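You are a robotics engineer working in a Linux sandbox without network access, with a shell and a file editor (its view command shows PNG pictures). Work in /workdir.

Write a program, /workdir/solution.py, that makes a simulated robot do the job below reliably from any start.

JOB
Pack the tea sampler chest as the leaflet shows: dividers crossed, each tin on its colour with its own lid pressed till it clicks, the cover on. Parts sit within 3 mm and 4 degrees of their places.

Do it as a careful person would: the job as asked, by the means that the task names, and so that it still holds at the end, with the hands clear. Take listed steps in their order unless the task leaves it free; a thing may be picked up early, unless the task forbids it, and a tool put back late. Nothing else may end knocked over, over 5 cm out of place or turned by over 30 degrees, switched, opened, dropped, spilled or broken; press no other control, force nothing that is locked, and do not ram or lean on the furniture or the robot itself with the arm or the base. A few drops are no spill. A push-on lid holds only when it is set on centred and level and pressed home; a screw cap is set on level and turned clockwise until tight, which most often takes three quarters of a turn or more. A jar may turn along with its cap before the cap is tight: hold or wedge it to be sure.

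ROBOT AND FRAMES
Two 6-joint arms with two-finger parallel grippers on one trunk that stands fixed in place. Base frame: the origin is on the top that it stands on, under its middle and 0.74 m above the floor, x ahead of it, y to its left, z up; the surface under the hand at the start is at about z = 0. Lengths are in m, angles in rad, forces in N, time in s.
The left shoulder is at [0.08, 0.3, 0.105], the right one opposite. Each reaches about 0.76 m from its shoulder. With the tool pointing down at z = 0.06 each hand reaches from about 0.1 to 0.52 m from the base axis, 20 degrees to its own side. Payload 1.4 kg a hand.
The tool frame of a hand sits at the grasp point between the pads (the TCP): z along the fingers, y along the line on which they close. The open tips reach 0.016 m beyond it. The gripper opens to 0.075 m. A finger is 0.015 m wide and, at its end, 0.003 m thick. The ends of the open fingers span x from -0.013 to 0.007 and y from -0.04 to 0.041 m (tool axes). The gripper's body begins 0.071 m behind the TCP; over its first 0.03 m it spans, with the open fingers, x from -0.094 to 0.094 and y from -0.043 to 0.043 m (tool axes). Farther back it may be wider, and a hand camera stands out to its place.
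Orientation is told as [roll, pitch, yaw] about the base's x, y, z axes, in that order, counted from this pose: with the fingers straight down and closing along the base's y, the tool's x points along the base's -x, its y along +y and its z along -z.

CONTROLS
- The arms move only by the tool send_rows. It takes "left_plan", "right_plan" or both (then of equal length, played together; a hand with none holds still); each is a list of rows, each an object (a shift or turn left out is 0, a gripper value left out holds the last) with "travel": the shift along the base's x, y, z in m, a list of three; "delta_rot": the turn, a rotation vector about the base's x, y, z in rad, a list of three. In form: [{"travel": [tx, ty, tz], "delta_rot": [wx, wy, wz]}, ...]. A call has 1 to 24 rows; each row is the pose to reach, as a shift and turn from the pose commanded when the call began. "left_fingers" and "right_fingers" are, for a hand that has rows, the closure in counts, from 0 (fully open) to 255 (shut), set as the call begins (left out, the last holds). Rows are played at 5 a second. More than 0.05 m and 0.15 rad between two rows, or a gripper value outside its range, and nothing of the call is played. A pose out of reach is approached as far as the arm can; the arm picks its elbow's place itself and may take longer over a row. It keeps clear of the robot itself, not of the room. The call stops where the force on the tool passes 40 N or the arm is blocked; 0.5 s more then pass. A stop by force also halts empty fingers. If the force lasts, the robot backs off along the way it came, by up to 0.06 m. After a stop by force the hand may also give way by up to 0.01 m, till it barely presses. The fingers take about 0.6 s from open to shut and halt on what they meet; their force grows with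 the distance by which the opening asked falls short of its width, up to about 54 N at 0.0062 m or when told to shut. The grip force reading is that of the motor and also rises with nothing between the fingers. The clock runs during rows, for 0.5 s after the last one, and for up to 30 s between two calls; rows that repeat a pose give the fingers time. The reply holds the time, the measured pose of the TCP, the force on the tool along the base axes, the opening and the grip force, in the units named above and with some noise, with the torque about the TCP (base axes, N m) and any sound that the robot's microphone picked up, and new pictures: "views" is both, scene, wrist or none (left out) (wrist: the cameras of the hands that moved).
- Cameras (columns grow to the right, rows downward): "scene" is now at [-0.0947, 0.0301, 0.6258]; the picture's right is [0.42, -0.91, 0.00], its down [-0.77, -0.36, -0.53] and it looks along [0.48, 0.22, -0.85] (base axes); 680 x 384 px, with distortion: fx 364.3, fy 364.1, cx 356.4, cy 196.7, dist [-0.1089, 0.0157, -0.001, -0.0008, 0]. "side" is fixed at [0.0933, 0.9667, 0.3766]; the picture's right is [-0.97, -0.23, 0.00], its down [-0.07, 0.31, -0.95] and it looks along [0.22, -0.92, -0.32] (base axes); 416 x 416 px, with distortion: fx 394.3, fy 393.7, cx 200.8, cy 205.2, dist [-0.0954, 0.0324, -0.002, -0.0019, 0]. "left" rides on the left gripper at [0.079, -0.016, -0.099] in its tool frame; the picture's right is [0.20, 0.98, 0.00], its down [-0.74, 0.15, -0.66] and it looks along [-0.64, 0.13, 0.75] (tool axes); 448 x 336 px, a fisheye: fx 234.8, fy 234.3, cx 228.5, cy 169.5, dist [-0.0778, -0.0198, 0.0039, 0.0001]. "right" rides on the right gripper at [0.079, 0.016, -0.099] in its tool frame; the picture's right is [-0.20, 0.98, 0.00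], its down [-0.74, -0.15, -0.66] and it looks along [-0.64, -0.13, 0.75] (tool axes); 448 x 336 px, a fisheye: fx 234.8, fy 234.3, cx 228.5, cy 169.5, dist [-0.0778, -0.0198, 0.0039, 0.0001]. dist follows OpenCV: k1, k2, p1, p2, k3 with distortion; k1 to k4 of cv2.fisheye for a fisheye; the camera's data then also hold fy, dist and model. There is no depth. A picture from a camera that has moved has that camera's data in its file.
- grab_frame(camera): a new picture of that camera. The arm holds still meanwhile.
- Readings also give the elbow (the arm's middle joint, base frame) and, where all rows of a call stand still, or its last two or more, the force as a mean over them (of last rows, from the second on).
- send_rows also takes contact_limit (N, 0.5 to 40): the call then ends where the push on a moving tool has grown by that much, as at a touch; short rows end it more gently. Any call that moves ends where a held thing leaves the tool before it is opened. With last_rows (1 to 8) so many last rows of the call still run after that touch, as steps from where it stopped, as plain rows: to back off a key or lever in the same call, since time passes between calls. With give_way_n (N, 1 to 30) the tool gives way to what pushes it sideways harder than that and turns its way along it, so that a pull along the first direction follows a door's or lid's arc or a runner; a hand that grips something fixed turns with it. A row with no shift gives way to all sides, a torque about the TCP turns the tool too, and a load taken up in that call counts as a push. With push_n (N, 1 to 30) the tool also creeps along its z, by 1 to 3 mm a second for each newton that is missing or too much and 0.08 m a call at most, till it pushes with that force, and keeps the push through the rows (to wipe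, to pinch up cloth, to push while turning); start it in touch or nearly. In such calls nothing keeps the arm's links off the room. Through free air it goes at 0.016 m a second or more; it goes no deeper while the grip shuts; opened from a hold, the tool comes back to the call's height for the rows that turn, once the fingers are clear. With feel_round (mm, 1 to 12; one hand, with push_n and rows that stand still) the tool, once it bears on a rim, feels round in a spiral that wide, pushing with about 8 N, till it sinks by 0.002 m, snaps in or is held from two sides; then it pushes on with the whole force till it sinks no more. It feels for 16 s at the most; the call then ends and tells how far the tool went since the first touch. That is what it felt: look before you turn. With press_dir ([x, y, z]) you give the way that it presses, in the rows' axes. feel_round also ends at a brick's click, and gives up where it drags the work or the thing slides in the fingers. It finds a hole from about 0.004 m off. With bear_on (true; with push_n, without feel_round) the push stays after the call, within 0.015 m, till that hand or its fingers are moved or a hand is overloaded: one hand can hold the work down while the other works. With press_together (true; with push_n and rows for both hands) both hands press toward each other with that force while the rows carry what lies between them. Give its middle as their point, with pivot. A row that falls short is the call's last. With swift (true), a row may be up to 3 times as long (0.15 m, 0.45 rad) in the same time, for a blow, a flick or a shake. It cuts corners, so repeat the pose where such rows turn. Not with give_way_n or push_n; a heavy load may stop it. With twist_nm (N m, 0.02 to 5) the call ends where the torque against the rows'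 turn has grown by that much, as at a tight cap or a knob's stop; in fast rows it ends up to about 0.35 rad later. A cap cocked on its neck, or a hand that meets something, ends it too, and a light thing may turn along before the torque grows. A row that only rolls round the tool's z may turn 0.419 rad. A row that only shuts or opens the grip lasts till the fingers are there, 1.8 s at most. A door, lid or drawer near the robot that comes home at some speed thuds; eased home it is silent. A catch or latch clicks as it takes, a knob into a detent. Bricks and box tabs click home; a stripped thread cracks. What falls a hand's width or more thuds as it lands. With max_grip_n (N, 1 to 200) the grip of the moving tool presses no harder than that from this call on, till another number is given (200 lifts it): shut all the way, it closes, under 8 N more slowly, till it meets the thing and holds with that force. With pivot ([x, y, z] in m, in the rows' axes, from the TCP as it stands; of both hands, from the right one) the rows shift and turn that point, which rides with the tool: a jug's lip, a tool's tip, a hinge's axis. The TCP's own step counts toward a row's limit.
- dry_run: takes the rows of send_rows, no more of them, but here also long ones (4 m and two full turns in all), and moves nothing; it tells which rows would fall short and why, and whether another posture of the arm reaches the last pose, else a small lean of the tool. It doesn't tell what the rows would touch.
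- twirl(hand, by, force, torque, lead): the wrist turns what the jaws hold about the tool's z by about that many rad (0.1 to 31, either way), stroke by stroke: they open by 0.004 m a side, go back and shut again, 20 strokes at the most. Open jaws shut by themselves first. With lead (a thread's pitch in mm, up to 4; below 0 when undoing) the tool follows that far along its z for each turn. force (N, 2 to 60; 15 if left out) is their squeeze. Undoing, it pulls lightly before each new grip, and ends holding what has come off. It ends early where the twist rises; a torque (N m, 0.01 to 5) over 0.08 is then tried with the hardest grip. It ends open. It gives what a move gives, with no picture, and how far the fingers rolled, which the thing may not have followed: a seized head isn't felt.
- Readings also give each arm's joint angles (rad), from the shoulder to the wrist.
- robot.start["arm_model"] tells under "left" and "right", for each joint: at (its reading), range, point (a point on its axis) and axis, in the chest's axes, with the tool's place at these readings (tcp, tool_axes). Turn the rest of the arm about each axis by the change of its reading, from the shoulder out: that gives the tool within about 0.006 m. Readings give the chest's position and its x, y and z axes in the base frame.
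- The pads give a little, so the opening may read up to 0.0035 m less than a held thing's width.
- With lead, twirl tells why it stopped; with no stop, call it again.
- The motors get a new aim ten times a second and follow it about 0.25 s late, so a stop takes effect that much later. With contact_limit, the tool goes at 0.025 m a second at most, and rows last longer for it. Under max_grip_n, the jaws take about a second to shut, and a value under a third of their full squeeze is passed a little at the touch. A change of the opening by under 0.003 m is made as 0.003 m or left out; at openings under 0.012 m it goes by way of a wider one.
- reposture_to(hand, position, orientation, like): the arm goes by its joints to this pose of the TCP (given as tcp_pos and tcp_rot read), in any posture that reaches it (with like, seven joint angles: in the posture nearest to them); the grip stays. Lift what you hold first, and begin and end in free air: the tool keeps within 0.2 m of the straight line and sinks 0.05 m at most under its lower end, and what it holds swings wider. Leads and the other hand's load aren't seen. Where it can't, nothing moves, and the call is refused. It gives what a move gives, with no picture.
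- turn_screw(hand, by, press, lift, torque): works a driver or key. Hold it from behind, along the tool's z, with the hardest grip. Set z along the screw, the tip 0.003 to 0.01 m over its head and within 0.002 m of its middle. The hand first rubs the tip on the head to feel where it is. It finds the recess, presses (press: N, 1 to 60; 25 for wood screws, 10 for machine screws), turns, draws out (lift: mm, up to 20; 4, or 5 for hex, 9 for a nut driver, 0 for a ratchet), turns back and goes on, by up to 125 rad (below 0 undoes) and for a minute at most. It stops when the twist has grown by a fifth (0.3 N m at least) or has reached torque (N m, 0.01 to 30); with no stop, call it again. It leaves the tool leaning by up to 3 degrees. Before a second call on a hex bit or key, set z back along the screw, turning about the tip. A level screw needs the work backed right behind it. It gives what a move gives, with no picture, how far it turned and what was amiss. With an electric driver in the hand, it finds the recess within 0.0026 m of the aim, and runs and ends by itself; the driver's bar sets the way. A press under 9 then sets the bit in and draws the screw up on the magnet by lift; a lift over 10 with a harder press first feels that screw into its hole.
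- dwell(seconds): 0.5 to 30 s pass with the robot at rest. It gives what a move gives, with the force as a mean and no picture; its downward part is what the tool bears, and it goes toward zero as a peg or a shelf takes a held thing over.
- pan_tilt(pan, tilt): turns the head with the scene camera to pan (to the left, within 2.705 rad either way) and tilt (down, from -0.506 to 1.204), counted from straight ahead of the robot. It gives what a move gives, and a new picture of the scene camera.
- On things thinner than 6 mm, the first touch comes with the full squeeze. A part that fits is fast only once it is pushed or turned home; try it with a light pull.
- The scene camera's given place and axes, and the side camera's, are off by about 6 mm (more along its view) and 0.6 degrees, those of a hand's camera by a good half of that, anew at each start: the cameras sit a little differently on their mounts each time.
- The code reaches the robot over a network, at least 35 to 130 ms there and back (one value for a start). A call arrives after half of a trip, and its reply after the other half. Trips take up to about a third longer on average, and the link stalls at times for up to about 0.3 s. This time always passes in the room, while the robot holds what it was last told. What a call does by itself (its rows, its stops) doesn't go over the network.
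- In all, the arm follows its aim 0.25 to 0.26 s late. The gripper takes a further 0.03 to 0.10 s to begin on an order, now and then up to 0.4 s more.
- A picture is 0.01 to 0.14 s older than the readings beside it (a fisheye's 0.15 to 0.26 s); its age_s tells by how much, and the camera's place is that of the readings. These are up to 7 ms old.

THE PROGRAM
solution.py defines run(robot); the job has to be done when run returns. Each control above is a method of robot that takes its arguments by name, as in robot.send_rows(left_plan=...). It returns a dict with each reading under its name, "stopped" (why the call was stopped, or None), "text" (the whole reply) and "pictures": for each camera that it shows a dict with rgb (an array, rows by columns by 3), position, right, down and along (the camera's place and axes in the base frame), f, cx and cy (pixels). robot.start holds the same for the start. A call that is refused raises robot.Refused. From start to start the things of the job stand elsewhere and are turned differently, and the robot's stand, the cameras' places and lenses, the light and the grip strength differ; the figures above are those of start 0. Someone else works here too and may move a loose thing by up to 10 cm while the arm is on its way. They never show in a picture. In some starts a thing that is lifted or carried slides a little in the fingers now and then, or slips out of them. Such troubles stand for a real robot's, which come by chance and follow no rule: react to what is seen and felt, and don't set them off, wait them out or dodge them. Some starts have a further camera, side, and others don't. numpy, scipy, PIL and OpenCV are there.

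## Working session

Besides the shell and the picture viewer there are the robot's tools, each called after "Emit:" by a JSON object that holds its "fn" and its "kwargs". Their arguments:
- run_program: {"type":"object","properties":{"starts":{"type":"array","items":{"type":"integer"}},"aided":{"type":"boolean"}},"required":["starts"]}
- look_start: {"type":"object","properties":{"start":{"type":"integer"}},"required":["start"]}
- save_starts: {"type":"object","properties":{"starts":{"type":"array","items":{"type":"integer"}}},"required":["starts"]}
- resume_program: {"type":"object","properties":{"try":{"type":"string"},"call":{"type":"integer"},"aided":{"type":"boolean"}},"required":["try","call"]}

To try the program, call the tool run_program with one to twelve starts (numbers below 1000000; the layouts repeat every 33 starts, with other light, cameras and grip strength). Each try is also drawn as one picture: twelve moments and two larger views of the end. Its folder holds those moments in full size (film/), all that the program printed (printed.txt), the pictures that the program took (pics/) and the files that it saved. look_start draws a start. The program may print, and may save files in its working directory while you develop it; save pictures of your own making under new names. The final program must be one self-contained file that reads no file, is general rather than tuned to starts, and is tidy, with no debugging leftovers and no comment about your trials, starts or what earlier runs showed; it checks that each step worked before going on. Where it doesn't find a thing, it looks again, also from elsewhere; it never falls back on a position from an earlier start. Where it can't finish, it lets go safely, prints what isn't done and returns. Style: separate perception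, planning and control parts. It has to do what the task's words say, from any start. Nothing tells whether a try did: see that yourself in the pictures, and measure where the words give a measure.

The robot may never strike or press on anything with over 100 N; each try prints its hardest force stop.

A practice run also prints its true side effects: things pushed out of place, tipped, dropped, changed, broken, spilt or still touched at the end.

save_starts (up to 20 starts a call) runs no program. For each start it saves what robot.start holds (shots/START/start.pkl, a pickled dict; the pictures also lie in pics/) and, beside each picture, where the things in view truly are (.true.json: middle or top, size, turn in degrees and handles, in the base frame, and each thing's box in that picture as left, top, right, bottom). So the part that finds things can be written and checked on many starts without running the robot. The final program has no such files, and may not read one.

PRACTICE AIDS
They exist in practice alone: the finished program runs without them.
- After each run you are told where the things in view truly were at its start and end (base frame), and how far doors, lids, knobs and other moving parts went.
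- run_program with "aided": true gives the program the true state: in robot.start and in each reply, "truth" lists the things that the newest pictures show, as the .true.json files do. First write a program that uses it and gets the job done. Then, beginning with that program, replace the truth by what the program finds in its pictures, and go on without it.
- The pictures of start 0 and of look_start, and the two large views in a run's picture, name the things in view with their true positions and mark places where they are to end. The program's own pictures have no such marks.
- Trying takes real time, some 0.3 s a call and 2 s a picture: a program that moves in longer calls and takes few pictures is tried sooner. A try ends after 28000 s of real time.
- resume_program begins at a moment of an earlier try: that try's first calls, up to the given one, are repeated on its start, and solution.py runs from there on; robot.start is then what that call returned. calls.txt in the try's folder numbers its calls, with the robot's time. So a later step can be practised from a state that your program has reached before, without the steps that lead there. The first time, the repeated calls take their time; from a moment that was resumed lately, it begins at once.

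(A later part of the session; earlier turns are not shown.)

```bash
cd /workdir && ls && ls src tools tmp | head -150 && md5sum tmp/final_v1.py && wc -l src/*.py
```

```text
__pycache__
pics
runs
shots
solution.py
src
start0
tmp
tools
src:
a_geometry.py
b_models.py
c_vision.py
d_world.py
e_planning.py
f_control.py
g_task.py

tmp:
b0.py
b1.pkl
b1.py
bench.pkl
c1.py
cases.pkl
d1.py
down.pkl
e1.py
e10.py
e11.py
e12.py
e2.py
e20.py
e21.py
e3.py
e4.py
e5.py
e6.py
e7.pkl
e7.py
e8.py
e9.py
ed1.py
ed2.py
ed3.py
ed4.py
ed5.py
ed6.py
ed7.py
ed8.py
edit1.py
f1.py
final_v1.py
fitround.py
g1.pkl
g1.py
g2.py
g3.py
h1.py
h2.py
h3.py
h4.pkl
h4.py
h5.py
h6.py
held_cover.pkl
held_divider.pkl
held_lid.pkl
held_tin.pkl
k.py
k2.py
kin.pkl
m.png
m1.png
m2.png
mkheld.py
o.txt
o1
o1.txt
o2
o2.txt
p1.py
p10.py
p11.py
p2.py
p3.py
p4.py
p5.pkl
p5.py
p6.py
p7.py
p8.py
p9.py
pa.txt
pb.txt
probe.py
q1.py
q2.py
q3.py
r1.py
r2.py
r3.py
refits.pkl
s0.png
s1.py
s22.png
s24.png
s25.png
s26.png
s3.png
s31.png
s4.png
s7.png
s8.png
slipargs.py
src_ctx10_start
src_ctx11_start
src_ctx6_start
src_ctx7_start
src_ctx8_start
src_ctx9_start
src_v1
t1.py
t10.py
t11.py
t12.py
t13.py
t14.py
t15.py
t2.py
t3.py
t4.py
t5.py
t5b.py
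t6.py
t7.py
t8.py
t9.py
tins.pkl
unused.py
up.pkl
v1.py
v2.py
x1.py
x10.py
x2.py
x3.py
x4.py
x5.py
x6.py
x7.py
x8.py
x9.py

tools:
build.py
chk.py
devlog.py
dv.py
c3ed285f0d37d2fd6870ef529ea1493f  tmp/final_v1.py
   247 src/a_geometry.py
   241 src/b_models.py
   389 src/c_vision.py
   275 src/d_world.py
   312 src/e_planning.py
   140 src/f_control.py
   349 src/g_task.py
  1953 total
```

```bash
cd /workdir && cp solution.py tmp/solution_dev_flip.py && cp tmp/final_v1.py solution.py && cat src/a_geometry.py src/b_models.py
```

```text
"""Packs the tea sampler chest: dividers, tins, lids and cover, in the leaflet's order.

The file has five parts: geometry, the models of the robot and the things, perception,
planning and control.  Lengths are in metres, angles in radians, poses are 4 x 4 matrices.
"""
import contextlib
import itertools
from dataclasses import dataclass, field

import cv2
import numpy as np
from scipy.linalg import block_diag
from scipy.ndimage import gaussian_filter1d, maximum_filter1d, uniform_filter1d
from scipy.spatial import ConvexHull
from scipy.spatial.transform import Rotation

# ======================================================================================
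# Geometry
# ======================================================================================

MM = 1e-3
DEG = np.pi / 180


def rigid(rotation=None, position=(0, 0, 0)):
    pose = np.eye(4)
    if rotation is not None:
        pose[:3, :3] = rotation
    pose[:3, 3] = position
    return pose


def shift(x=0.0, y=0.0, z=0.0):
    return rigid(None, (x, y, z))


def turn(axis, angle):
    """A pure turn about the x (0), y (1) or z (2) axis."""
    pose = np.eye(4)
    i, j = (axis + 1) % 3, (axis + 2) % 3
    pose[i, i] = pose[j, j] = np.cos(angle)
    pose[j, i] = np.sin(angle)
    pose[i, j] = -pose[j, i]
    return pose


def upright(x, y, z=0.0, yaw=0.0):
    return shift(x, y, z) @ turn(2, yaw)


def raised(pose, height):
    return shift(z=height) @ pose


def inverse(pose):
    return rigid(pose[:3, :3].T, -pose[:3, :3].T @ pose[:3, 3])


def carry(pose, points):
    return np.asarray(points) @ pose[:3, :3].T + pose[:3, 3]


def rotvec(rotation):
    return Rotation.from_matrix(rotation[:3, :3]).as_rotvec()


def from_twist(twist):
    return rigid(Rotation.from_rotvec(twist[3:]).as_matrix(), twist[:3])


def difference(goal, pose):
    """Shift and turn, along the parent's axes, that bring pose to goal."""
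    return np.r_[goal[:3, 3] - pose[:3, 3], rotvec(goal[:3, :3] @ pose[:3, :3].T)]


def displaced(pose, step):
    """The pose after a shift and a turn along the parent's axes."""
    return rigid(Rotation.from_rotvec(step[3:]).as_matrix() @ pose[:3, :3], pose[:3, 3] + step[:3])


def yaw_of(pose):
    return np.arctan2(pose[1, 0], pose[0, 0])


def lean_of(pose):
    return np.arccos(np.clip(pose[2, 2], -1, 1))


def toppled(pose):
    return pose[2, 2] < 0.7


def on_its_side(pose):
    return abs(pose[2, 2]) < 0.7


def wrap(angle, period=2 * np.pi):
    return (angle + period / 2) % period - period / 2


def norm(vectors):
    return np.linalg.norm(vectors, axis=-1)


def unit(vectors):
    return vectors / (norm(vectors)[..., None] + 1e-12)


class Hull:
    """A convex solid, given by its corners."""

    def __init__(self, corners, material, edged=True):
        self.corners = np.array(corners, float)
        self.material, self.ends, self.edged = material, material, edged
        self.planes = np.unique(ConvexHull(self.corners).equations.round(7), axis=0)
        self.samples = self._edge_samples()
        self.wire = self.samples[:, :3]

    def _edge_samples(self):
        on_face = np.abs(self.corners @ self.planes[:, :3].T + self.planes[:, 3]) < 1e-6
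        rows = []
        for i, j in itertools.combinations(range(len(self.corners)), 2):
            faces = np.flatnonzero(on_face[i] & on_face[j])
            if len(faces) >= 2:
                a, b = self.corners[i], self.corners[j]
                count = max(2, int(norm(b - a) / (2.5 * MM)))
                rows += [np.r_[a + (b - a) * (k + 0.5) / count, unit(b - a), faces[:2]]
                         for k in range(count)]
        return np.array(rows)

    def edges(self, eye):
        """Points and tangents on the edges that face the eye."""
        if not self.edged:
            return np.zeros((0, 3)), np.zeros((0, 3))
        facing = self.planes[:, :3] @ eye + self.planes[:, 3] > 0
        front = facing[self.samples[:, 6:].astype(int)].any(1)
        return self.samples[front, :3], self.samples[front, 3:6]

    def hit(self, eye, rays):
        """Distance along each ray (inf for a miss) and the surface normal there."""
        rate = rays @ self.planes[:, :3].T
        rate[np.abs(rate) < 1e-9] = 1e-9
        reach = -(self.planes[:, :3] @ eye + self.planes[:, 3]) / rate
        entering = np.where(rate < 0, reach, -np.inf)
        face = entering.argmax(1)
        near = entering[np.arange(len(rays)), face]
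        far = np.where(rate > 0, reach, np.inf).min(1)
        return np.where((near < far) & (near > 0), near, np.inf), self.planes[face, :3]

    def gap(self, points):
        """Signed distance of points from the solid (a lower bound near corners)."""
        return (points @ self.planes[:, :3].T + self.planes[:, 3]).max(1)


def box(x, y, z, material, edged=True):
    """A box from three (low, high) spans in millimetres."""
    return Hull(np.array(list(itertools.product(x, y, z))) * MM, material, edged)


class Drum:
    """An upright cylinder; the sizes are given in millimetres."""

    def __init__(self, radius, z, material, ends=None, at=(0, 0), edged=True):
        self.radius, self.low, self.high = radius * MM, z[0] * MM, z[1] * MM
        self.centre = np.array(at) * MM
        self.material, self.ends, self.edged = material, ends or material, edged
        angles = np.linspace(0, 2 * np.pi, max(24, int(self.radius * 2800)), endpoint=False)
        self.radial = np.c_[np.cos(angles), np.sin(angles), 0 * angles]
        self.wire = np.vstack([self.radial * self.radius + [*self.centre, height] for height in (self.low, self.high)])

    def edges(self, eye):
        if not self.edged:
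            return np.zeros((0, 3)), np.zeros((0, 3))
        ring = self.radial * self.radius + [*self.centre, 0]
        tangents = np.cross([0, 0, 1], self.radial)
        near, far = (self.high, self.low) if eye[2] > self.low else (self.low, self.high)
        points, directions = [ring + [0, 0, near]], [tangents]
        towards = eye[:2] - self.centre
        if self.high - self.low > MM and norm(towards) > self.radius:
            front = self.radial[:, :2] @ towards > self.radius
            points.append(ring[front] + [0, 0, far])
            directions.append(tangents[front])
            heights = np.arange(self.low + 1.5 * MM, self.high - MM, 2.5 * MM)
            for side in (-1, 1):
                angle = np.arctan2(towards[1], towards[0]) + side * np.arccos(self.radius / norm(towards))
                foot = self.centre + self.radius * np.array([np.cos(angle), np.sin(angle)])
                points.append(np.c_[np.tile(foot, (len(heights), 1)), heights])
                directions.append(np.tile([0.0, 0.0, 1.0], (len(heights), 1)))
        return np.vstack(points), np.vstack(directions)

    def hit(self, eye, rays):
        offset = eye[:2] - self.centre
        a = (rays[:, :2] ** 2).sum(1) + 1e-12
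        b = rays[:, :2] @ offset
        disc = b * b - a * (offset @ offset - self.radius ** 2)
        root = np.sqrt(np.maximum(disc, 0))
        rise = np.where(np.abs(rays[:, 2]) < 1e-9, 1e-9, rays[:, 2])
        caps = np.sort(np.c_[(self.low - eye[2]) / rise, (self.high - eye[2]) / rise], 1)
        wall = (-b - root) / a
        near, far = np.maximum(wall, caps[:, 0]), np.minimum((-b + root) / a, caps[:, 1])
        radial = np.c_[(offset + rays[:, :2] * wall[:, None]) / self.radius, 0 * a]
        normals = np.where((wall > caps[:, 0])[:, None], radial, np.c_[0 * a, 0 * a, -np.sign(rise)])
        return np.where((disc > 0) & (near < far) & (near > 0), near, np.inf), normals

    def gap(self, points):
        side = norm(points[:, :2] - self.centre) - self.radius
        cap = np.maximum(self.low - points[:, 2], points[:, 2] - self.high)
        return np.where((side > 0) & (cap > 0), np.hypot(side, cap), np.maximum(side, cap))


class Body:
    """Solids that move together; its pose is counted from its parent, or from the base."""

    def __init__(self, name, solids=(), pose=None, parent=None):
        self.name, self.solids, self.parent = name, list(solids), parent
        self.pose = np.eye(4) if pose is None else pose
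        wire = np.vstack([solid.wire for solid in solids]) if solids else np.zeros((1, 3))
        self.middle = (wire.min(0) + wire.max(0)) / 2
        self.size = norm(wire - self.middle).max() + MM
        self.points = wire[::1 + int(self.size / 0.04)]

    def world(self):
        return self.pose if self.parent is None else self.parent.world() @ self.pose

    def rides_on(self, other):
        return self is other or (self.parent is not None and self.parent.rides_on(other))

    def attach(self, parent):
        """Changes the parent and keeps the place."""
        world = self.world()
        self.parent = parent
        self.pose = world if parent is None else inverse(parent.world()) @ world

    def lowest(self, pose=None):
        """The height of the body's lowest point, where it stands or at another pose."""
        return carry(self.world() if pose is None else pose, self.points)[:, 2].min()

    def gap(self, points, pose=None):
        """Signed distance of points from the body, where it stands or at another pose."""
        local = carry(inverse(self.world() if pose is None else pose), points)
        gaps = norm(local - self.middle) - self.size
        near = gaps < 0.04
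        if near.any():
            gaps[near] = np.min([solid.gap(local[near]) for solid in self.solids], axis=0)
        return gaps


# ======================================================================================
# Models: the arms, the hands and the things
# ======================================================================================

SIDES = {"left": 1, "right": -1}
TOOL_DOWN = rigid(np.diag([-1.0, 1.0, -1.0]))
OPEN_WIDTH = 0.075
PAD = shift(1.5 * MM, 0, 13 * MM)
REST = {"left": (1.3, -0.15, 0.1, -0.45, 0, 0), "right": (0, -0.75, 0.55, -0.35, 0, 0)}


class Kinematics:
    """One arm. Its angles are: swing, shoulder, elbow, wrist pitch, wrist roll, tool turn;
    all are zero with the upper arm upright, the forearm ahead and the tool down."""

    UPPER, FORE, DROP = 0.264, np.array([0.245, 0.0, 0.06]), 0.074
    SHOULDER, TOOL = np.array([0.02, 0.0, 0.105]), np.array([0.044, 0.0, 0.1663])
    AXES = (2, 1, 1, 1, 0, 2)
    LOW = np.array([-2.5, -1.536, -1.1, -3.107, -1.536, -2.059])
    HIGH = np.array([2.5, 2.059, 1.483, -0.035, 1.536, 2.059])
    FLANGE = TOOL_DOWN @ shift(*TOOL)
    LINKS = [shift(*step) for step in ((0, 0, 0), SHOULDER, (0, 0, UPPER), FORE, (0, 0, -DROP), (0, 0, 0))]

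    def __init__(self, side):
        self.root = Body("foot", foot_solids(), shift(0.06, 0.3 * SIDES[side]))

    @property
    def base(self):
        return self.root.pose[:3, 3]

    def frames(self, angles):
        """The frames after each joint, then the tool's."""
        frames, pose = [], self.root.pose
        for link, axis, angle in zip(self.LINKS, self.AXES, angles):
            pose = pose @ link @ turn(axis, angle)
            frames.append(pose)
        return frames + [pose @ self.FLANGE]

    def forward(self, angles):
        return self.frames(angles)[-1]

    def jacobian(self, angles):
        """Shift and turn of the tool, along the base's axes, for each joint."""
        frames = self.frames(angles)
        axes = np.array([frame[:3, axis] for frame, axis in zip(frames, self.AXES)])
        levers = frames[-1][:3, 3] - np.array([frame[:3, 3] for frame in frames[:-1]])
        return np.c_[np.cross(axes, levers), axes].T

    def solve(self, pose):
        """The angles for a tool pose, or None where the arm is too short."""
        wrist = pose[:3, 3] - pose[:3, :3] @ self.TOOL - self.base
        swing = np.arctan2(wrist[1], wrist[0])
        back = turn(2, -swing)[:3, :3]
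        hand = back @ pose[:3, :3] @ TOOL_DOWN[:3, :3]
        pitch = np.arctan2(hand[0, 2], hand[2, 2])
        roll = -np.arcsin(np.clip(hand[1, 2], -1, 1))
        spin = np.arctan2(hand[1, 0], hand[1, 1])
        x, _, z = back @ wrist + self.DROP * np.array([np.sin(pitch), 0, np.cos(pitch)]) - self.SHOULDER
        span, fore = np.hypot(x, z), norm(self.FORE)
        if not 0.05 < span < self.UPPER + fore - 0.002:
            return None
        shoulder = np.arctan2(x, z) - np.arccos((span ** 2 + self.UPPER ** 2 - fore ** 2) / (2 * span * self.UPPER))
        forearm = np.arctan2(self.FORE[2], self.FORE[0]) - np.arctan2(
            z - self.UPPER * np.cos(shoulder), x - self.UPPER * np.sin(shoulder))
        return np.array([swing, shoulder, forearm - shoulder, pitch - forearm, roll, spin])

    def room(self, angles):
        """How far the tightest joint is from its end."""
        if angles is None:
            return -1.0
        return min((angles - self.LOW).min(), (self.HIGH - angles).min())


# A finger in the tool's frame, in millimetres: z, back x, front x, inner y, outer y.
FINGER = np.array([[15.5, -4.0, 7.0, 0.07, 3.5],
                   [-0.4, -18.0, 5.4, 0.13, 5.2],
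                   [-48.6, -64.0, 6.9, 3.7, 23.1],
                   [-71.0, -70.0, 6.9, 3.7, 23.2]])


def finger_solids(sign):
    def corners(row):
        z, back, front, inner, outer = row
        return [(x, sign * y, z) for x in (back, front) for y in (inner, outer)]
    return [Hull(np.array(corners(a) + corners(b)) * MM, "finger") for a, b in zip(FINGER, FINGER[1:])]


def palm_solids(mount):
    """The gripper's rail, its motor, and the camera on its stalk."""
    def block(x, y, z):
        return np.array(list(itertools.product(x, y, z))) * MM
    camera = carry(mount, block((-14, 14), (-14, 14), (-28, -1)))
    stalk = np.vstack([block((-10,), (-10, 10), (-135, -112)), carry(mount, block((-9, 9), (-9, 9), (-22, -6)))])
    return [box((-80, 12), (-62, 62), (-105, -66), "hidden", edged=False),
            box((-80, -5), (-35, 35), (-185, -105), "hidden", edged=False),
            Hull(camera, "hidden", edged=False), Hull(stalk, "hidden", edged=False)]


def link_solids():
    """Rough boxes round the links that follow each joint."""
    spans = [[((-38, 52), (-40, 40), (0, 135))],
             [((-30, 30), (-34, 34), (-20, 220)), ((-36, 36), (-44, 44), (220, 300))],
             [((-30, 70), (-42, 42), (-5, 90)), ((70, 275), (-32, 32), (30, 90))],
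             [((-35, 75), (-35, 35), (-105, 30))], [], []]
    return [[box(*span, "hidden", edged=False) for span in link] for link in spans]


def camera_mount(side):
    right, along = np.array([0.2035 * SIDES[side], 0.9791, 0]), np.array([-0.643, 0.1336 * SIDES[side], 0.7541])
    axes = Rotation.from_matrix(np.array([right, np.cross(along, right), along]).T).as_matrix()
    return rigid(axes, (0.0793, -0.016 * SIDES[side], -0.0993))


def mast_solids():
    """The foot of the head's pole, and the pole, which leans back."""
    pole = [(x + back, y, z) for x in (-22, 22) for y in (-22, 22) for back, z in ((0, 150), (-50, 420))]
    return [Drum(46, (0, 65), "hidden", edged=False), Drum(32, (65, 150), "hidden", edged=False),
            Hull(np.array(pole) * MM, "hidden", edged=False)]


def foot_solids():
    """A wedge round an arm's mounting plate and first motor."""
    corners = [(x, sign * y, z) for x in (-40, 40) for sign in (-1, 1) for y, z in ((105, 0), (105, 8), (36, 62))]
    return [Hull(np.array(corners) * MM, "hidden", edged=False)]


COLOURS = ("red", "yellow", "green", "blue")
FLOOR, LEDGE, RIM = 8 * MM, 29.5 * MM, 42 * MM
SPOTS = {"red": (-32.75, 30.75), "yellow": (32.75, 30.75), "green": (-32.75, -30.75), "blue": (32.75, -30.75)}
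DIVIDER_LENGTH = {"dark": 134 * MM, "pale": 126 * MM}
DIVIDER_HEIGHT = 33 * MM
TIN_HEIGHT, LID_HEIGHT = 58 * MM, 15 * MM
# A lid's rim over its tin's foot when it is pressed home, and how much higher it lies before.
LID_SEAT, LID_PROUD = 47.6 * MM, 1.1 * MM


def frame_solids(inner, outer, z, material):
    """Four walls round a rectangle, from its inner and outer half sizes."""
    (a, b), (c, d) = inner, outer
    return [box((-c, c), (b, d), z, material), box((-c, c), (-d, -b), z, material),
            box((a, c), (-b, b), z, material), box((-c, -a), (-b, b), z, material)]


def chest_solids():
    return (frame_solids((64.1, 60.1), (72, 68), (8, 41.5), "wood")
            + frame_solids((72, 68), (78, 74), (0.8, 29), "wood")
            + [box((-72, 72), (-68, 68), (0.8, 8), "floor", edged=False)]
            + [Drum(21, (8, 8.3), colour, at=SPOTS[colour]) for colour in COLOURS])


def cover_solids():
    return (frame_solids((73.2, 69.2), (77.7, 73.7), (0.3, 45.9), "wood")
            + [box((-73.2, 73.2), (-69.2, 69.2), (44, 45.8), "glass", edged=False),
               box((-77, 77), (-9, 9), (45.8, 48.7), "wood"), box((-9, 9), (-73, 73), (45.8, 48.7), "wood"),
               Drum(5, (48.7, 56), "brass", edged=False), Drum(11.8, (56.2, 68.2), "brass")])


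def tin_solids(colour):
    return [Drum(27.1, (0.6, 45.8), colour + " label", ends="steel"), Drum(25.5, (45.8, 57.2), "steel", edged=False),
            Drum(23.25, (57.9, 58.0), "tea")]


def lid_solids(colour):
    return [Drum(27.5, (0.0, 12.0), colour), Drum(26.0, (12.0, 15.0), colour)]


def divider_solids(shade):
    half = DIVIDER_LENGTH[shade] / MM / 2 - 0.35
    return [box((-half, half), (-1.55, 1.55), (0.5, 32.6), shade)]


def block_solids():
    lugs = [box((x - 8, x + 8), (y + side * 2, y + side * 7), (8, 20), "block")
            for x in (-42, 42) for y in (-26, 26) for side in (-1, 1)]
    return [box((-54.4, 54.4), (-35.7, 35.7), (0.2, 8), "block")] + lugs


def leaflet_solids():
    """Eight pictures on a board that leans back on a stand; it faces its own -y."""
    def plate(x, up, thickness, material, edged):
        corners = np.array(list(itertools.product(x, thickness, up))) * MM
        return Hull(carry(shift(0, -0.095) @ turn(0, -28 * DEG), corners), material, edged)
    panels = [plate((x - 36, x + 36), (up - 24, up + 24), (-0.5, 0), "print", False)
              for x in (-155, -52, 52, 155) for up in (60, 182)]
    stand = [(x, y, z) for x in (-195, 195) for y, z in ((-90, 0), (90, 0), (0, 170))]
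    return panels + [plate((-210, 210), (0, 300), (0, 2), "paper", True),
                     Hull(np.array(stand) * MM, "hidden", edged=False)]


@dataclass(frozen=True)
class Kind:
    """What the things of one kind share."""
    period: float               # the turn after which they look the same; 0 if they are round
    height: float
    grip_depth: float = 0.0     # how far below the top the pads hold them
    grip_width: float = 0.0
    entry: float = 0.0          # how far above its seat a thing begins to need exact aim
    play: float = 0.0           # how exact that aim has to be
    plain: float = 0.58         # the share of its edges that a picture has to show
    taper: float = 0.0          # how far its wall leans in toward the top

    def lying(self):
        """The pose of a round thing that rests on its side."""
        return shift(z=self.grip_width / 2) @ turn(1, np.pi / 2 + self.taper) @ shift(z=-self.height / 2)


LEAFLET, CHEST, BLOCK = Kind(2 * np.pi, 0.265, plain=0.35), Kind(2 * np.pi, RIM), Kind(2 * np.pi, 0.02)
DIVIDER = Kind(np.pi, DIVIDER_HEIGHT, 13 * MM, 3 * MM, RIM - FLOOR, 0.5 * MM, 0.48)
TIN = Kind(0.0, TIN_HEIGHT, 16 * MM, 54 * MM, RIM - FLOOR, 1.0 * MM)
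LID = Kind(0.0, LID_HEIGHT, 8.5 * MM, 55 * MM, TIN_HEIGHT - LID_SEAT, 0.6 * MM, taper=3 * DEG)
COVER = Kind(np.pi, 69 * MM, 9 * MM, 24 * MM, RIM - LEDGE, 0.6 * MM)


class Thing(Body):
    def __init__(self, name, kind, solids, pose=None, parent=None):
        super().__init__(name, solids, pose, parent)
        self.kind = kind
        self.known = self.lost = self.fallen = self.clicked = False

    def postures(self):
        """The ways in which it may rest on the table, each with the turn after which it looks the same."""
        return [(np.eye(4), self.kind.period)] + [(self.kind.lying(), 2 * np.pi)] * (self.fallen and not self.kind.period)


def squared(thing, pose):
    """A thing's pose in the tool's frame once the pads have closed: they turn a divider square to them."""
    normal = pose[:3, 1] * np.sign(pose[1, 1]) * (thing.kind is DIVIDER)
    return PAD @ from_twist(np.r_[0, 0, 0, np.cross(normal, [0, 1, 0])]) @ inverse(PAD) @ pose


def make_things():
    """All things by name, in the order in which they are looked for."""
    things = [Thing("chest", CHEST, chest_solids()), Thing("cover", COVER, cover_solids()),
              Thing("block", BLOCK, block_solids()), Thing("leaflet", LEAFLET, leaflet_solids())]
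    things += [Thing(shade + " divider", DIVIDER, divider_solids(shade), shift(0, y, FLOOR), things[2])
               for shade, y in (("dark", -0.026), ("pale", 0.026))]
    things += [Thing(colour + " tin", TIN, tin_solids(colour)) for colour in COLOURS]
    things += [Thing(colour + " lid", LID, lid_solids(colour)) for colour in COLOURS]
    return {thing.name: thing for thing in things}
```

```bash
cd /workdir && cat src/c_vision.py
```

```text
# ======================================================================================
# Perception: pictures, colours and the fitting of models to edges
# ======================================================================================

# Log colours against the table top: red over green, blue over green, brightness; then how
# widely the hue and the brightness stray.
MATERIALS = {
    "table": (0.0, 0.0, -0.1, 0.05, 0.35), "hidden": (0.0, 0.0, -1.0, 0.3, 1.0),
    "finger": (0.02, 0.02, -0.95, 0.06, 0.4), "paper": (0.04, -0.04, 0.25, 0.06, 0.3),
    "red": (0.95, -0.11, -0.7, 0.07, 0.4), "yellow": (0.26, -1.18, -0.4, 0.07, 0.4),
    "green": (-0.52, -0.46, -0.7, 0.08, 0.4), "blue": (-0.44, 0.47, -0.6, 0.08, 0.4),
    "red label": (0.7, -0.09, -0.68, 0.08, 0.55), "yellow label": (0.24, -0.92, -0.55, 0.08, 0.55),
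    "green label": (-0.38, -0.34, -0.75, 0.09, 0.55), "blue label": (-0.3, 0.37, -0.65, 0.09, 0.55),
    "wood": (0.41, -0.31, -0.85, 0.06, 0.5), "floor": (0.43, -0.36, -0.85, 0.06, 0.45),
    "block": (0.28, -0.36, -0.6, 0.06, 0.4), "pale": (0.2, -0.37, -0.3, 0.06, 0.4),
    "dark": (0.23, -0.16, -1.1, 0.1, 0.55), "brass": (0.29, -1.05, -0.8, 0.1, 0.6),
    "glass": (0.0, 0.01, -0.4, 0.08, 0.35), "steel": (0.03, -0.04, -0.2, 0.1, 0.5),
    "tea": (0.12, -0.04, -0.98, 0.07, 0.35), "print": (0.26, -0.23, -0.65, 0.07, 0.6),
}
MATERIAL_INDEX = {name: index for index, name in enumerate(MATERIALS)}
MATERIAL_TABLE = np.array(list(MATERIALS.values()), np.float32)
TABLE, HIDDEN = MATERIAL_INDEX["table"], MATERIAL_INDEX["hidden"]


def likeness(tones, material):
    """How well log colours suit a material (an index, or one per colour), from 0 to 1."""
    u, v, light, hue_spread, light_spread = np.moveaxis(MATERIAL_TABLE[material], -1, 0)
    strength = np.hypot(u, v)
    cos, sin = np.cos(np.arctan2(v, u)), np.sin(np.arctan2(v, u))
    along = np.arcsinh((tones[..., 0] * cos + tones[..., 1] * sin) / 0.12) - np.arcsinh(strength / 0.12)
    along = along * np.hypot(0.12, strength) / (hue_spread + 0.27 * strength)
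    across = (tones[..., 1] * cos - tones[..., 0] * sin) / (hue_spread + 0.04 * strength)
    misfit = along ** 2 + across ** 2 + ((tones[..., 2] - light) / light_spread) ** 2
    return (1 + misfit / 8) ** -4


class Picture:
    """One camera picture with its lens, its stated pose and its white balance."""

    def __init__(self, shot):
        self.rgb = np.asarray(shot["rgb"], np.float32)
        self.focal = np.array([shot["f"], shot.get("fy", shot["f"])])
        self.centre = np.array([shot["cx"], shot["cy"]])
        self.dist = np.r_[shot.get("dist", []), np.zeros(5)][:5]
        self.fisheye = shot.get("model") == "fisheye"
        axes = np.array([shot["right"], shot["down"], shot["along"]], float).T
        self.pose = rigid(Rotation.from_matrix(axes).as_matrix(), shot["position"])
        logs = np.log(self.rgb[::3, ::3].reshape(-1, 3) + 6)
        logs = logs[logs.mean(1) > np.percentile(logs.mean(1), 35)]
        casts = logs - logs.mean(1, keepdims=True)
        cast = np.zeros(3)
        for width in (0.15, 0.08, 0.05):
            grey = np.abs(casts - cast).max(1) < width
            cast = np.median(casts[grey], 0) if grey.any() else cast
        self.white = (cast + np.percentile(logs[grey].mean(1) if grey.any() else logs, 35)).astype(np.float32)

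    def tones(self, rgb):
        logs = np.log(np.maximum(rgb, 0) + 6) - self.white
        return np.stack([logs[..., 0] - logs[..., 1], logs[..., 2] - logs[..., 1], logs.mean(-1)], -1)

    def project(self, points):
        """Pixels of points that are given in the camera's frame."""
        k = self.dist
        if self.fisheye:
            radius = norm(points[..., :2]) + 1e-12
            angle = np.minimum(np.arctan2(radius, points[..., 2]), 1.6)
            square = angle ** 2
            scale = angle * (1 + square * (k[0] + square * (k[1] + square * (k[2] + square * k[3])))) / radius
            return points[..., :2] * scale[..., None] * self.focal + self.centre
        flat = points[..., :2] / np.maximum(points[..., 2:], 1e-3)
        x, y, square = flat[..., 0], flat[..., 1], np.minimum((flat ** 2).sum(-1), 2.5)
        skew = np.stack([2 * k[2] * x * y + k[3] * (square + 2 * x * x),
                         2 * k[3] * x * y + k[2] * (square + 2 * y * y)], -1) * (square < 2.5)[..., None]
        scale = 1 + square * (k[0] + square * (k[1] + square * k[4]))
        return (flat * scale[..., None] + skew) * self.focal + self.centre

    def shows(self, pixels, border=3):
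        height, width = self.rgb.shape[:2]
        inside = ((pixels > border) & (pixels < [width - 1 - border, height - 1 - border])).all(-1)
        if self.fisheye:
            inside &= norm(pixels - self.centre) < 0.95 * self.focal[0] - border
        return inside

    def sample(self, pixels, image=None):
        pixels = pixels.astype(np.float32)
        return cv2.remap(self.rgb if image is None else image, pixels[..., 0], pixels[..., 1],
                         cv2.INTER_LINEAR, borderMode=cv2.BORDER_REPLICATE)


def cast_rays(bodies, camera, rays):
    """For rays in the camera's frame: the distance, material, body, solid and upward part of
    the normal of the first thing that each meets."""
    count = len(rays)
    depth, material = np.full(count, np.inf), np.full(count, TABLE)
    owner, part, facing_up = np.full(count, -1), np.full(count, -1), np.ones(count)
    for index, body in enumerate(bodies):
        world = body.world()
        view = inverse(world) @ camera
        eye, local = view[:3, 3], rays @ view[:3, :3].T
        offset = body.middle - eye
        near = np.flatnonzero(offset @ offset - np.maximum(local @ offset, 0) ** 2 < body.size ** 2)
        for number, solid in enumerate(body.solids if len(near) else ()):
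            reach, normals = solid.hit(eye, local[near])
            first = reach < depth[near]
            chosen, normals = near[first], normals[first]
            depth[chosen], owner[chosen], part[chosen] = reach[first], index, number
            on_end = abs(normals[:, 2]) > 0.9
            material[chosen] = np.where(on_end, MATERIAL_INDEX[solid.ends], MATERIAL_INDEX[solid.material])
            facing_up[chosen] = normals @ world[2, :3]
    return depth, material, owner, part, facing_up


class Outline:
    """The edges of some bodies that a camera should see, with the materials on both their sides."""

    SIDE_STEP = 1.6

    def __init__(self, picture, camera, bodies, wanted):
        self.picture, self.camera, self.bodies = picture, camera, bodies
        rows = []
        for body in wanted:
            view = inverse(camera.world()) @ body.world()
            for number, solid in enumerate(body.solids):
                points, tangents = solid.edges(inverse(view)[:3, 3])
                rows.append(np.c_[carry(view, points), tangents @ view[:3, :3].T,
                                  np.tile([bodies.index(body), number], (len(points), 1))])
        rows = np.vstack(rows)
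        across = np.cross(unit(rows[:, :3]), rows[:, 3:6])
        keep = picture.shows(picture.project(rows[:, :3]), 4) & (rows[:, 2] > 0.01) & (norm(across) > 0.25)
        points, across, owner, part = rows[keep, :3], unit(across[keep]), *rows[keep, 6:].T.astype(int)
        rays, distance = unit(points), norm(points)
        step = across * self.SIDE_STEP / picture.focal[0]
        cast = cast_rays(bodies, camera.world(), unit(np.vstack([rays - step, rays + step, rays])))
        depth, material, met, met_part, facing_up = (np.reshape(values, (3, -1)) for values in cast)
        own = (met[:2] == owner) & (met_part[:2] == part)
        covered = (depth[:2] < distance - 4 * MM) & (met[:2] != owner)
        contrast = norm((MATERIAL_TABLE[material[0], :3] - MATERIAL_TABLE[material[1], :3]) * [1, 1, 0.5])
        brighter = np.where(contrast < 0.15, np.round(facing_up[1] - facing_up[0]), 0)
        crease = (brighter != 0) & own.all(0) & (material[0] == MATERIAL_INDEX["wood"])
        keep = ((depth[2] > distance - 1.2 * MM) & own.any(0) & ~covered.any(0)
                & (material[:2] != HIDDEN).all(0) & ((contrast >= 0.15) | crease))
        self.points, self.owner = points[keep], owner[keep]
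        self.material, self.brighter, self.behind = material[:2, keep], brighter[keep], (met[:2] != owner)[:, keep]
        self.bleed = np.clip(2 * (MATERIAL_TABLE[self.material[0], 2] - MATERIAL_TABLE[self.material[1], 2]), -1, 1)
        self.plainness = np.clip(contrast[keep] / 0.55, 0.5, 1) ** 2
        self.pixels = picture.project(self.points)
        slopes = np.stack([picture.project(self.points + 1e-5 * axis) - self.pixels for axis in np.eye(3)], -1) / 1e-5
        along = unit(np.einsum("nij,nj->ni", slopes, np.cross(across[keep], rays[keep])))
        self.normals = np.c_[along[:, 1], -along[:, 0]]
        self.normals *= np.sign(np.einsum("ni,nij,nj->n", self.normals, slopes, across[keep]))[:, None]
        self.pull = np.einsum("ni,nij->nj", self.normals, slopes)

    def jacobian(self, coordinates):
        """How many pixels each edge point moves along its normal for each (node, axis)."""
        twists, eye = {}, inverse(self.camera.world())
        for node in {node for node, _ in coordinates}:
            riders = np.array([body.rides_on(node) for body in self.bodies], float)
            moves = riders[self.owner] - self.camera.rides_on(node)
            twists[node] = np.zeros((len(self.points), 6))
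            if moves.any():
                frame = eye @ node.world()
                lever = np.cross(self.points - frame[:3, 3], self.pull)
                twists[node] = moves[:, None] * np.c_[self.pull @ frame[:3, :3], lever @ frame[:3, :3]]
        return np.stack([twists[node][:, axis] for node, axis in coordinates], 1)

    def search(self, reach):
        """Offsets along the normals, and how much each looks like the expected edge."""
        offsets = np.arange(-reach - 3, reach + 3.01, 0.5)
        line = self.pixels[:, None] + self.normals[:, None] * offsets[:, None]
        along = np.c_[-self.normals[:, 1], self.normals[:, 0]][:, None]
        profile = np.mean([self.picture.sample(line + k * along) for k in (-1, 0, 1)], axis=0)
        slope = norm(gaussian_filter1d(profile, 1.2, axis=1, order=1))
        smooth = self.picture.tones(uniform_filter1d(profile, 3, axis=1))
        sides = smooth[:, 2:-10], smooth[:, 10:-2]
        own = [likeness(sides[k], self.material[k][:, None]) for k in (0, 1)]
        swapped = [likeness(sides[k], self.material[1 - k][:, None]) for k in (0, 1)]
        for k in (0, 1):
            unlike = 0.3 * (1 - swapped[k] / (own[1 - k] + 1e-6))
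            own[k] = np.where(self.behind[k][:, None], np.maximum(own[k], unlike), own[k])
        fit = np.sqrt(own[0] * own[1])
        told = own[0] * own[1] / (own[0] * own[1] + own[0] * swapped[1] + swapped[0] * own[1] + 1e-9)
        shading = np.clip((sides[1][..., 2] - sides[0][..., 2]) * self.brighter[:, None] / 0.3, 0, 1)
        change = norm(sides[1] - sides[0])
        match = np.sqrt(fit) * np.where(self.brighter[:, None] != 0, 0.7 * shading, np.clip(2.5 * told - 0.7, 0, 1))
        left, middle, right = slope[:, 5:-7], slope[:, 6:-6], slope[:, 7:-5]
        peak = (middle >= left) & (middle > right) & self.picture.shows(line[:, 6:-6])
        fine = 0.25 * (right - left) / np.maximum(2 * middle - left - right, 1e-6)
        score = peak * match * np.clip(change / 0.25, 0, 1) * middle / maximum_filter1d(middle, 7, axis=1).clip(1e-6)
        return offsets[6:-6] + peak * fine, score


def on_top(spread, pose):
    """A spread along the axes of a level top, as it is along those of a thing that rests there."""
    return spread[[2, 1, 0, 5, 4, 3]] if on_its_side(pose) else spread


def loose(x=0.0, y=0.0, z=0.0, roll=0.0, pitch=0.0, yaw=0.0):
    """Standard deviations along a node's own axes, given in millimetres and degrees."""
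    return np.r_[np.array([x, y, z]) * MM, np.array([roll, pitch, yaw]) * DEG]


class Belief:
    """One joint Gaussian over the errors of all poses that are not exactly known."""

    def __init__(self):
        self.coordinates = []
        self.covariance = np.zeros((0, 0))

    def reset(self, node, spread=np.zeros(6)):
        """Forgets what was known of the node's pose and gives it a new uncertainty."""
        keep = [index for index, (owner, _) in enumerate(self.coordinates) if owner is not node]
        axes = np.flatnonzero(spread)
        self.coordinates = [self.coordinates[index] for index in keep] + [(node, axis) for axis in axes]
        self.covariance = block_diag(self.covariance[np.ix_(keep, keep)], np.diag(spread[axes] ** 2))

    def blur(self, node, spread, frame=np.eye(4)):
        """Adds uncertainty along and about the axes of a frame that rides on the node."""
        axes, lever = frame[:3, :3], np.cross(frame[:3, 3], frame[:3, :3].T).T
        twists = np.block([[axes, lever], [0 * axes, axes]]) * spread
        growth = np.array([twists[axis] * (owner is node) for owner, axis in self.coordinates])
        self.covariance = self.covariance + growth @ growth.T

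    def tie(self, followers, leaders, slopes):
        """Makes the errors of some nodes follow those of others."""
        rows, columns = ([owner in nodes for owner, _ in self.coordinates] for nodes in (followers, leaders))
        mixing = np.eye(len(self.coordinates))
        mixing[np.ix_(rows, columns)] = slopes
        self.covariance = mixing @ self.covariance @ mixing.T

    def poses(self):
        return {node: node.pose for node, _ in self.coordinates}

    def move(self, origins, errors):
        twists = {node: np.zeros(6) for node in origins}
        for (node, axis), error in zip(self.coordinates, errors):
            twists[node][axis] = error
        for node, twist in twists.items():
            node.pose = origins[node] @ from_twist(twist)


@dataclass
class Fit:
    """How many edge points of a body were expected in a picture, and how many were found;
    faint edges count for less."""
    expected: float = 0.0
    found: float = 0.0
    accepted: bool = False

    @property
    def share(self):
        return self.found / max(self.expected, 1)


def best_guess(slopes, score):
    """A coarse search, over the likely errors, for the best match of all edge points."""
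    generator = np.random.default_rng(0)
    chosen = generator.permutation(len(score))[:350]
    axes = np.linalg.svd(slopes[chosen], full_matrices=False)[2][:6]
    slopes, score = slopes[chosen] @ axes.T, score[chosen]
    size, middle = len(axes), score.shape[1] // 2
    mean, spread = np.zeros(size), 1.3 * np.eye(size)
    for blur in (7, 5, 4, 3, 2.5, 2):
        soft = gaussian_filter1d(maximum_filter1d(score, 3, axis=1), blur, axis=1, mode="constant") * blur
        soft = np.pad(np.minimum(soft, 1.2), ((0, 0), (1, 1)))
        steps = mean + generator.standard_normal((700, size)) @ spread.T
        steps[0], steps[1] = 0, mean
        index = np.clip(np.rint(2 * steps @ slopes.T).astype(int) + middle + 1, 0, soft.shape[1] - 1)
        merit = soft[np.arange(len(soft)), index].mean(1) - 0.004 * (steps ** 2).sum(1)
        elite = steps[np.argsort(-merit)[:40]]
        mean = elite[:15].mean(0)
        spread = np.linalg.cholesky(np.atleast_2d(np.cov(elite.T)) + 1e-5 * np.eye(size))
    return mean @ axes


def fit_edges(picture, camera, bodies, wanted, belief, least_share=0.6):
    """Corrects the belief so that the edges of the wanted bodies lie on the picture's; if too
    few of them are found there, everything stays as it was."""
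    origins, root = belief.poses(), np.linalg.cholesky(belief.covariance)
    state, fit = np.zeros(len(root)), Fit()
    for stage in range(3):
        outline = Outline(picture, camera, bodies, wanted)
        count = len(outline.points)
        if count < 20:
            belief.move(origins, 0 * state)
            return Fit()
        slopes = outline.jacobian(belief.coordinates) @ root
        reach = (int(np.clip(3.5 * norm(slopes).mean() + 2, 4, 30)), 4, 3)[stage]
        offsets, score = outline.search(reach)
        step = np.r_[best_guess(slopes, score) if reach > 4 else 0 * state, 0]
        # One more unknown: blur lets the bright side of each edge bleed into the dark one.
        slopes, state, rows = np.c_[slopes, 0.35 * outline.bleed], np.r_[state, 0], np.arange(count)
        for width in (2.5, 2.0, 1.5, 1.2, 1.0) if stage < 2 else (1.5, 1.0, 0.8, 0.7, 0.7):
            misses = offsets - (slopes @ step)[:, None]
            merit = score / (1 + (misses / width) ** 2) ** 2
            best = merit.argmax(1)
            weight, miss = merit[rows, best] * min(1.5, 200 / count), misses[rows, best]
            information = slopes.T @ (slopes * weight[:, None]) + np.eye(len(state))
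            step = step + np.linalg.solve(information, slopes.T @ (weight * miss) - state - step)
        state = (state + step)[:-1]
        belief.move(origins, root @ state)
    matched = (score[rows, best] > 0.15) & (np.abs(miss) < 1.0)
    fit.expected, fit.found = outline.plainness.sum(), outline.plainness[matched].sum()
    fit.accepted = fit.share >= least_share and norm(state) < 6
    fit.debug, fit.strain = (outline, matched, miss, weight), norm(state)  # DEV
    if fit.accepted:
        belief.covariance = root @ np.linalg.inv(information)[:-1, :-1] @ root.T
    else:
        belief.move(origins, 0 * state)
    return fit


class TableMap:
    """A picture laid flat on the table top, in which things are sought by their colours."""

    CELL, CORNER, SHAPE = 3 * MM, np.array([-0.15, -0.81]), (480, 540)

    def __init__(self, picture, camera):
        self.camera = camera.world()
        self.rays = self._rays(np.indices(self.SHAPE).transpose(1, 2, 0))
        pixels = picture.project(self.rays)
        self.seen = picture.shows(pixels) & (self.rays[..., 2] > 0.1)
        self.tones = picture.tones(picture.sample(pixels))
        self.layers = {}

    def _rays(self, cells):
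        spots = cells * self.CELL + self.CORNER
        return unit(carry(inverse(self.camera), np.concatenate([spots, 0 * spots[..., :1]], -1)))

    def _layer(self, material, width=1):
        if (material, width) not in self.layers:
            layer = (likeness(self.tones, material) * self.seen).astype(np.float32)
            self.layers[material, width] = cv2.blur(layer, (width, width))
        return self.layers[material, width]

    def _seeds(self, thing, known, count):
        """Cells where much of the thing's main colour lies that no known body accounts for."""
        evidence = self._layer(MATERIAL_INDEX[thing.solids[0].material])
        cells = evidence > 0.2
        cells[cells] = cast_rays(known, self.camera, self.rays[cells])[2] < 0
        width = int(1.2 * thing.size / self.CELL)
        evidence = cv2.blur(evidence * cells, (width, width))
        seeds = []
        while len(seeds) < count and evidence.max() > 0.012:
            seeds.append(np.array(np.unravel_index(evidence.argmax(), self.SHAPE)))
            cv2.circle(evidence, seeds[-1][::-1].tolist(), int(0.9 * width), 0, -1)
        return seeds

    def _match(self, thing, parts, seed, posture, period):
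        """The score and pose of the best match of the thing's colours near a seed."""
        generator = np.random.default_rng(0)
        stride = max(1, int(thing.size / 16 / self.CELL))
        eye, shrink = self.camera[:3, 3], 1 - thing.middle[2] / self.camera[2, 3]
        centre = eye[:2] + (seed * self.CELL + self.CORNER - eye[:2]) * shrink
        half = int((thing.size + norm(centre - eye[:2]) / eye[2] * thing.middle[2]) / shrink / self.CELL / stride) + 2
        cells = seed + (np.indices((2 * half + 1,) * 2).reshape(2, -1).T - half) * stride
        rays, slides = self._rays(cells), (np.indices((25, 25)).reshape(2, -1).T - 12) * stride
        best = 0.0, None
        for yaw in np.arange(0, period + 1e-3, 10 * DEG):
            thing.pose = upright(*centre, 0, yaw) @ posture
            depth, material = cast_rays(parts, self.camera, rays)[:2]
            shown = (material != TABLE) & (material != HIDDEN)
            if shown.sum() <= 4 * (material == HIDDEN).sum():
                continue
            near = cv2.dilate(shown.reshape(2 * half + 1, -1).astype(np.uint8), np.ones((5, 5), np.uint8)).ravel() > 0
            gain = np.where(shown, eye[2] / -(rays @ self.camera[2, :3] * depth), 1 / shrink)
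            score, total = 0, 0
            for index in np.unique(material[shown]):
                unlike = near & (likeness(MATERIAL_TABLE[:, :3], index) < 0.3)[material]
                weight = (material == index).sum() ** 0.4
                total += weight
                for sign, mask in ((1, material == index), (-1, unlike)):
                    chosen = generator.permutation(np.flatnonzero(mask))[:70]
                    if len(chosen):
                        spots = (cells[chosen] + slides[:, None] * gain[chosen, None]).astype(np.float32)
                        values = cv2.remap(self._layer(index, stride), spots[..., 1], spots[..., 0], cv2.INTER_NEAREST)
                        score = score + sign * weight * values.mean(1)
            if score.max() / total > best[0]:
                best = score.max() / total, upright(*(centre + slides[score.argmax()] * self.CELL), 0, yaw) @ posture
        return best

    def candidates(self, thing, parts, known):
        """Likely poses of a thing, with the parts that ride on it, the best first."""
        pose = thing.pose
        seeds = self._seeds(thing, known, 3 if thing.kind.period else 6)
        matches = [self._match(thing, parts, seed, *posture) for seed in seeds for posture in thing.postures()]
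        thing.pose = pose
        return sorted((match for match in matches if match[0] > 0.1), key=lambda match: -match[0])
```

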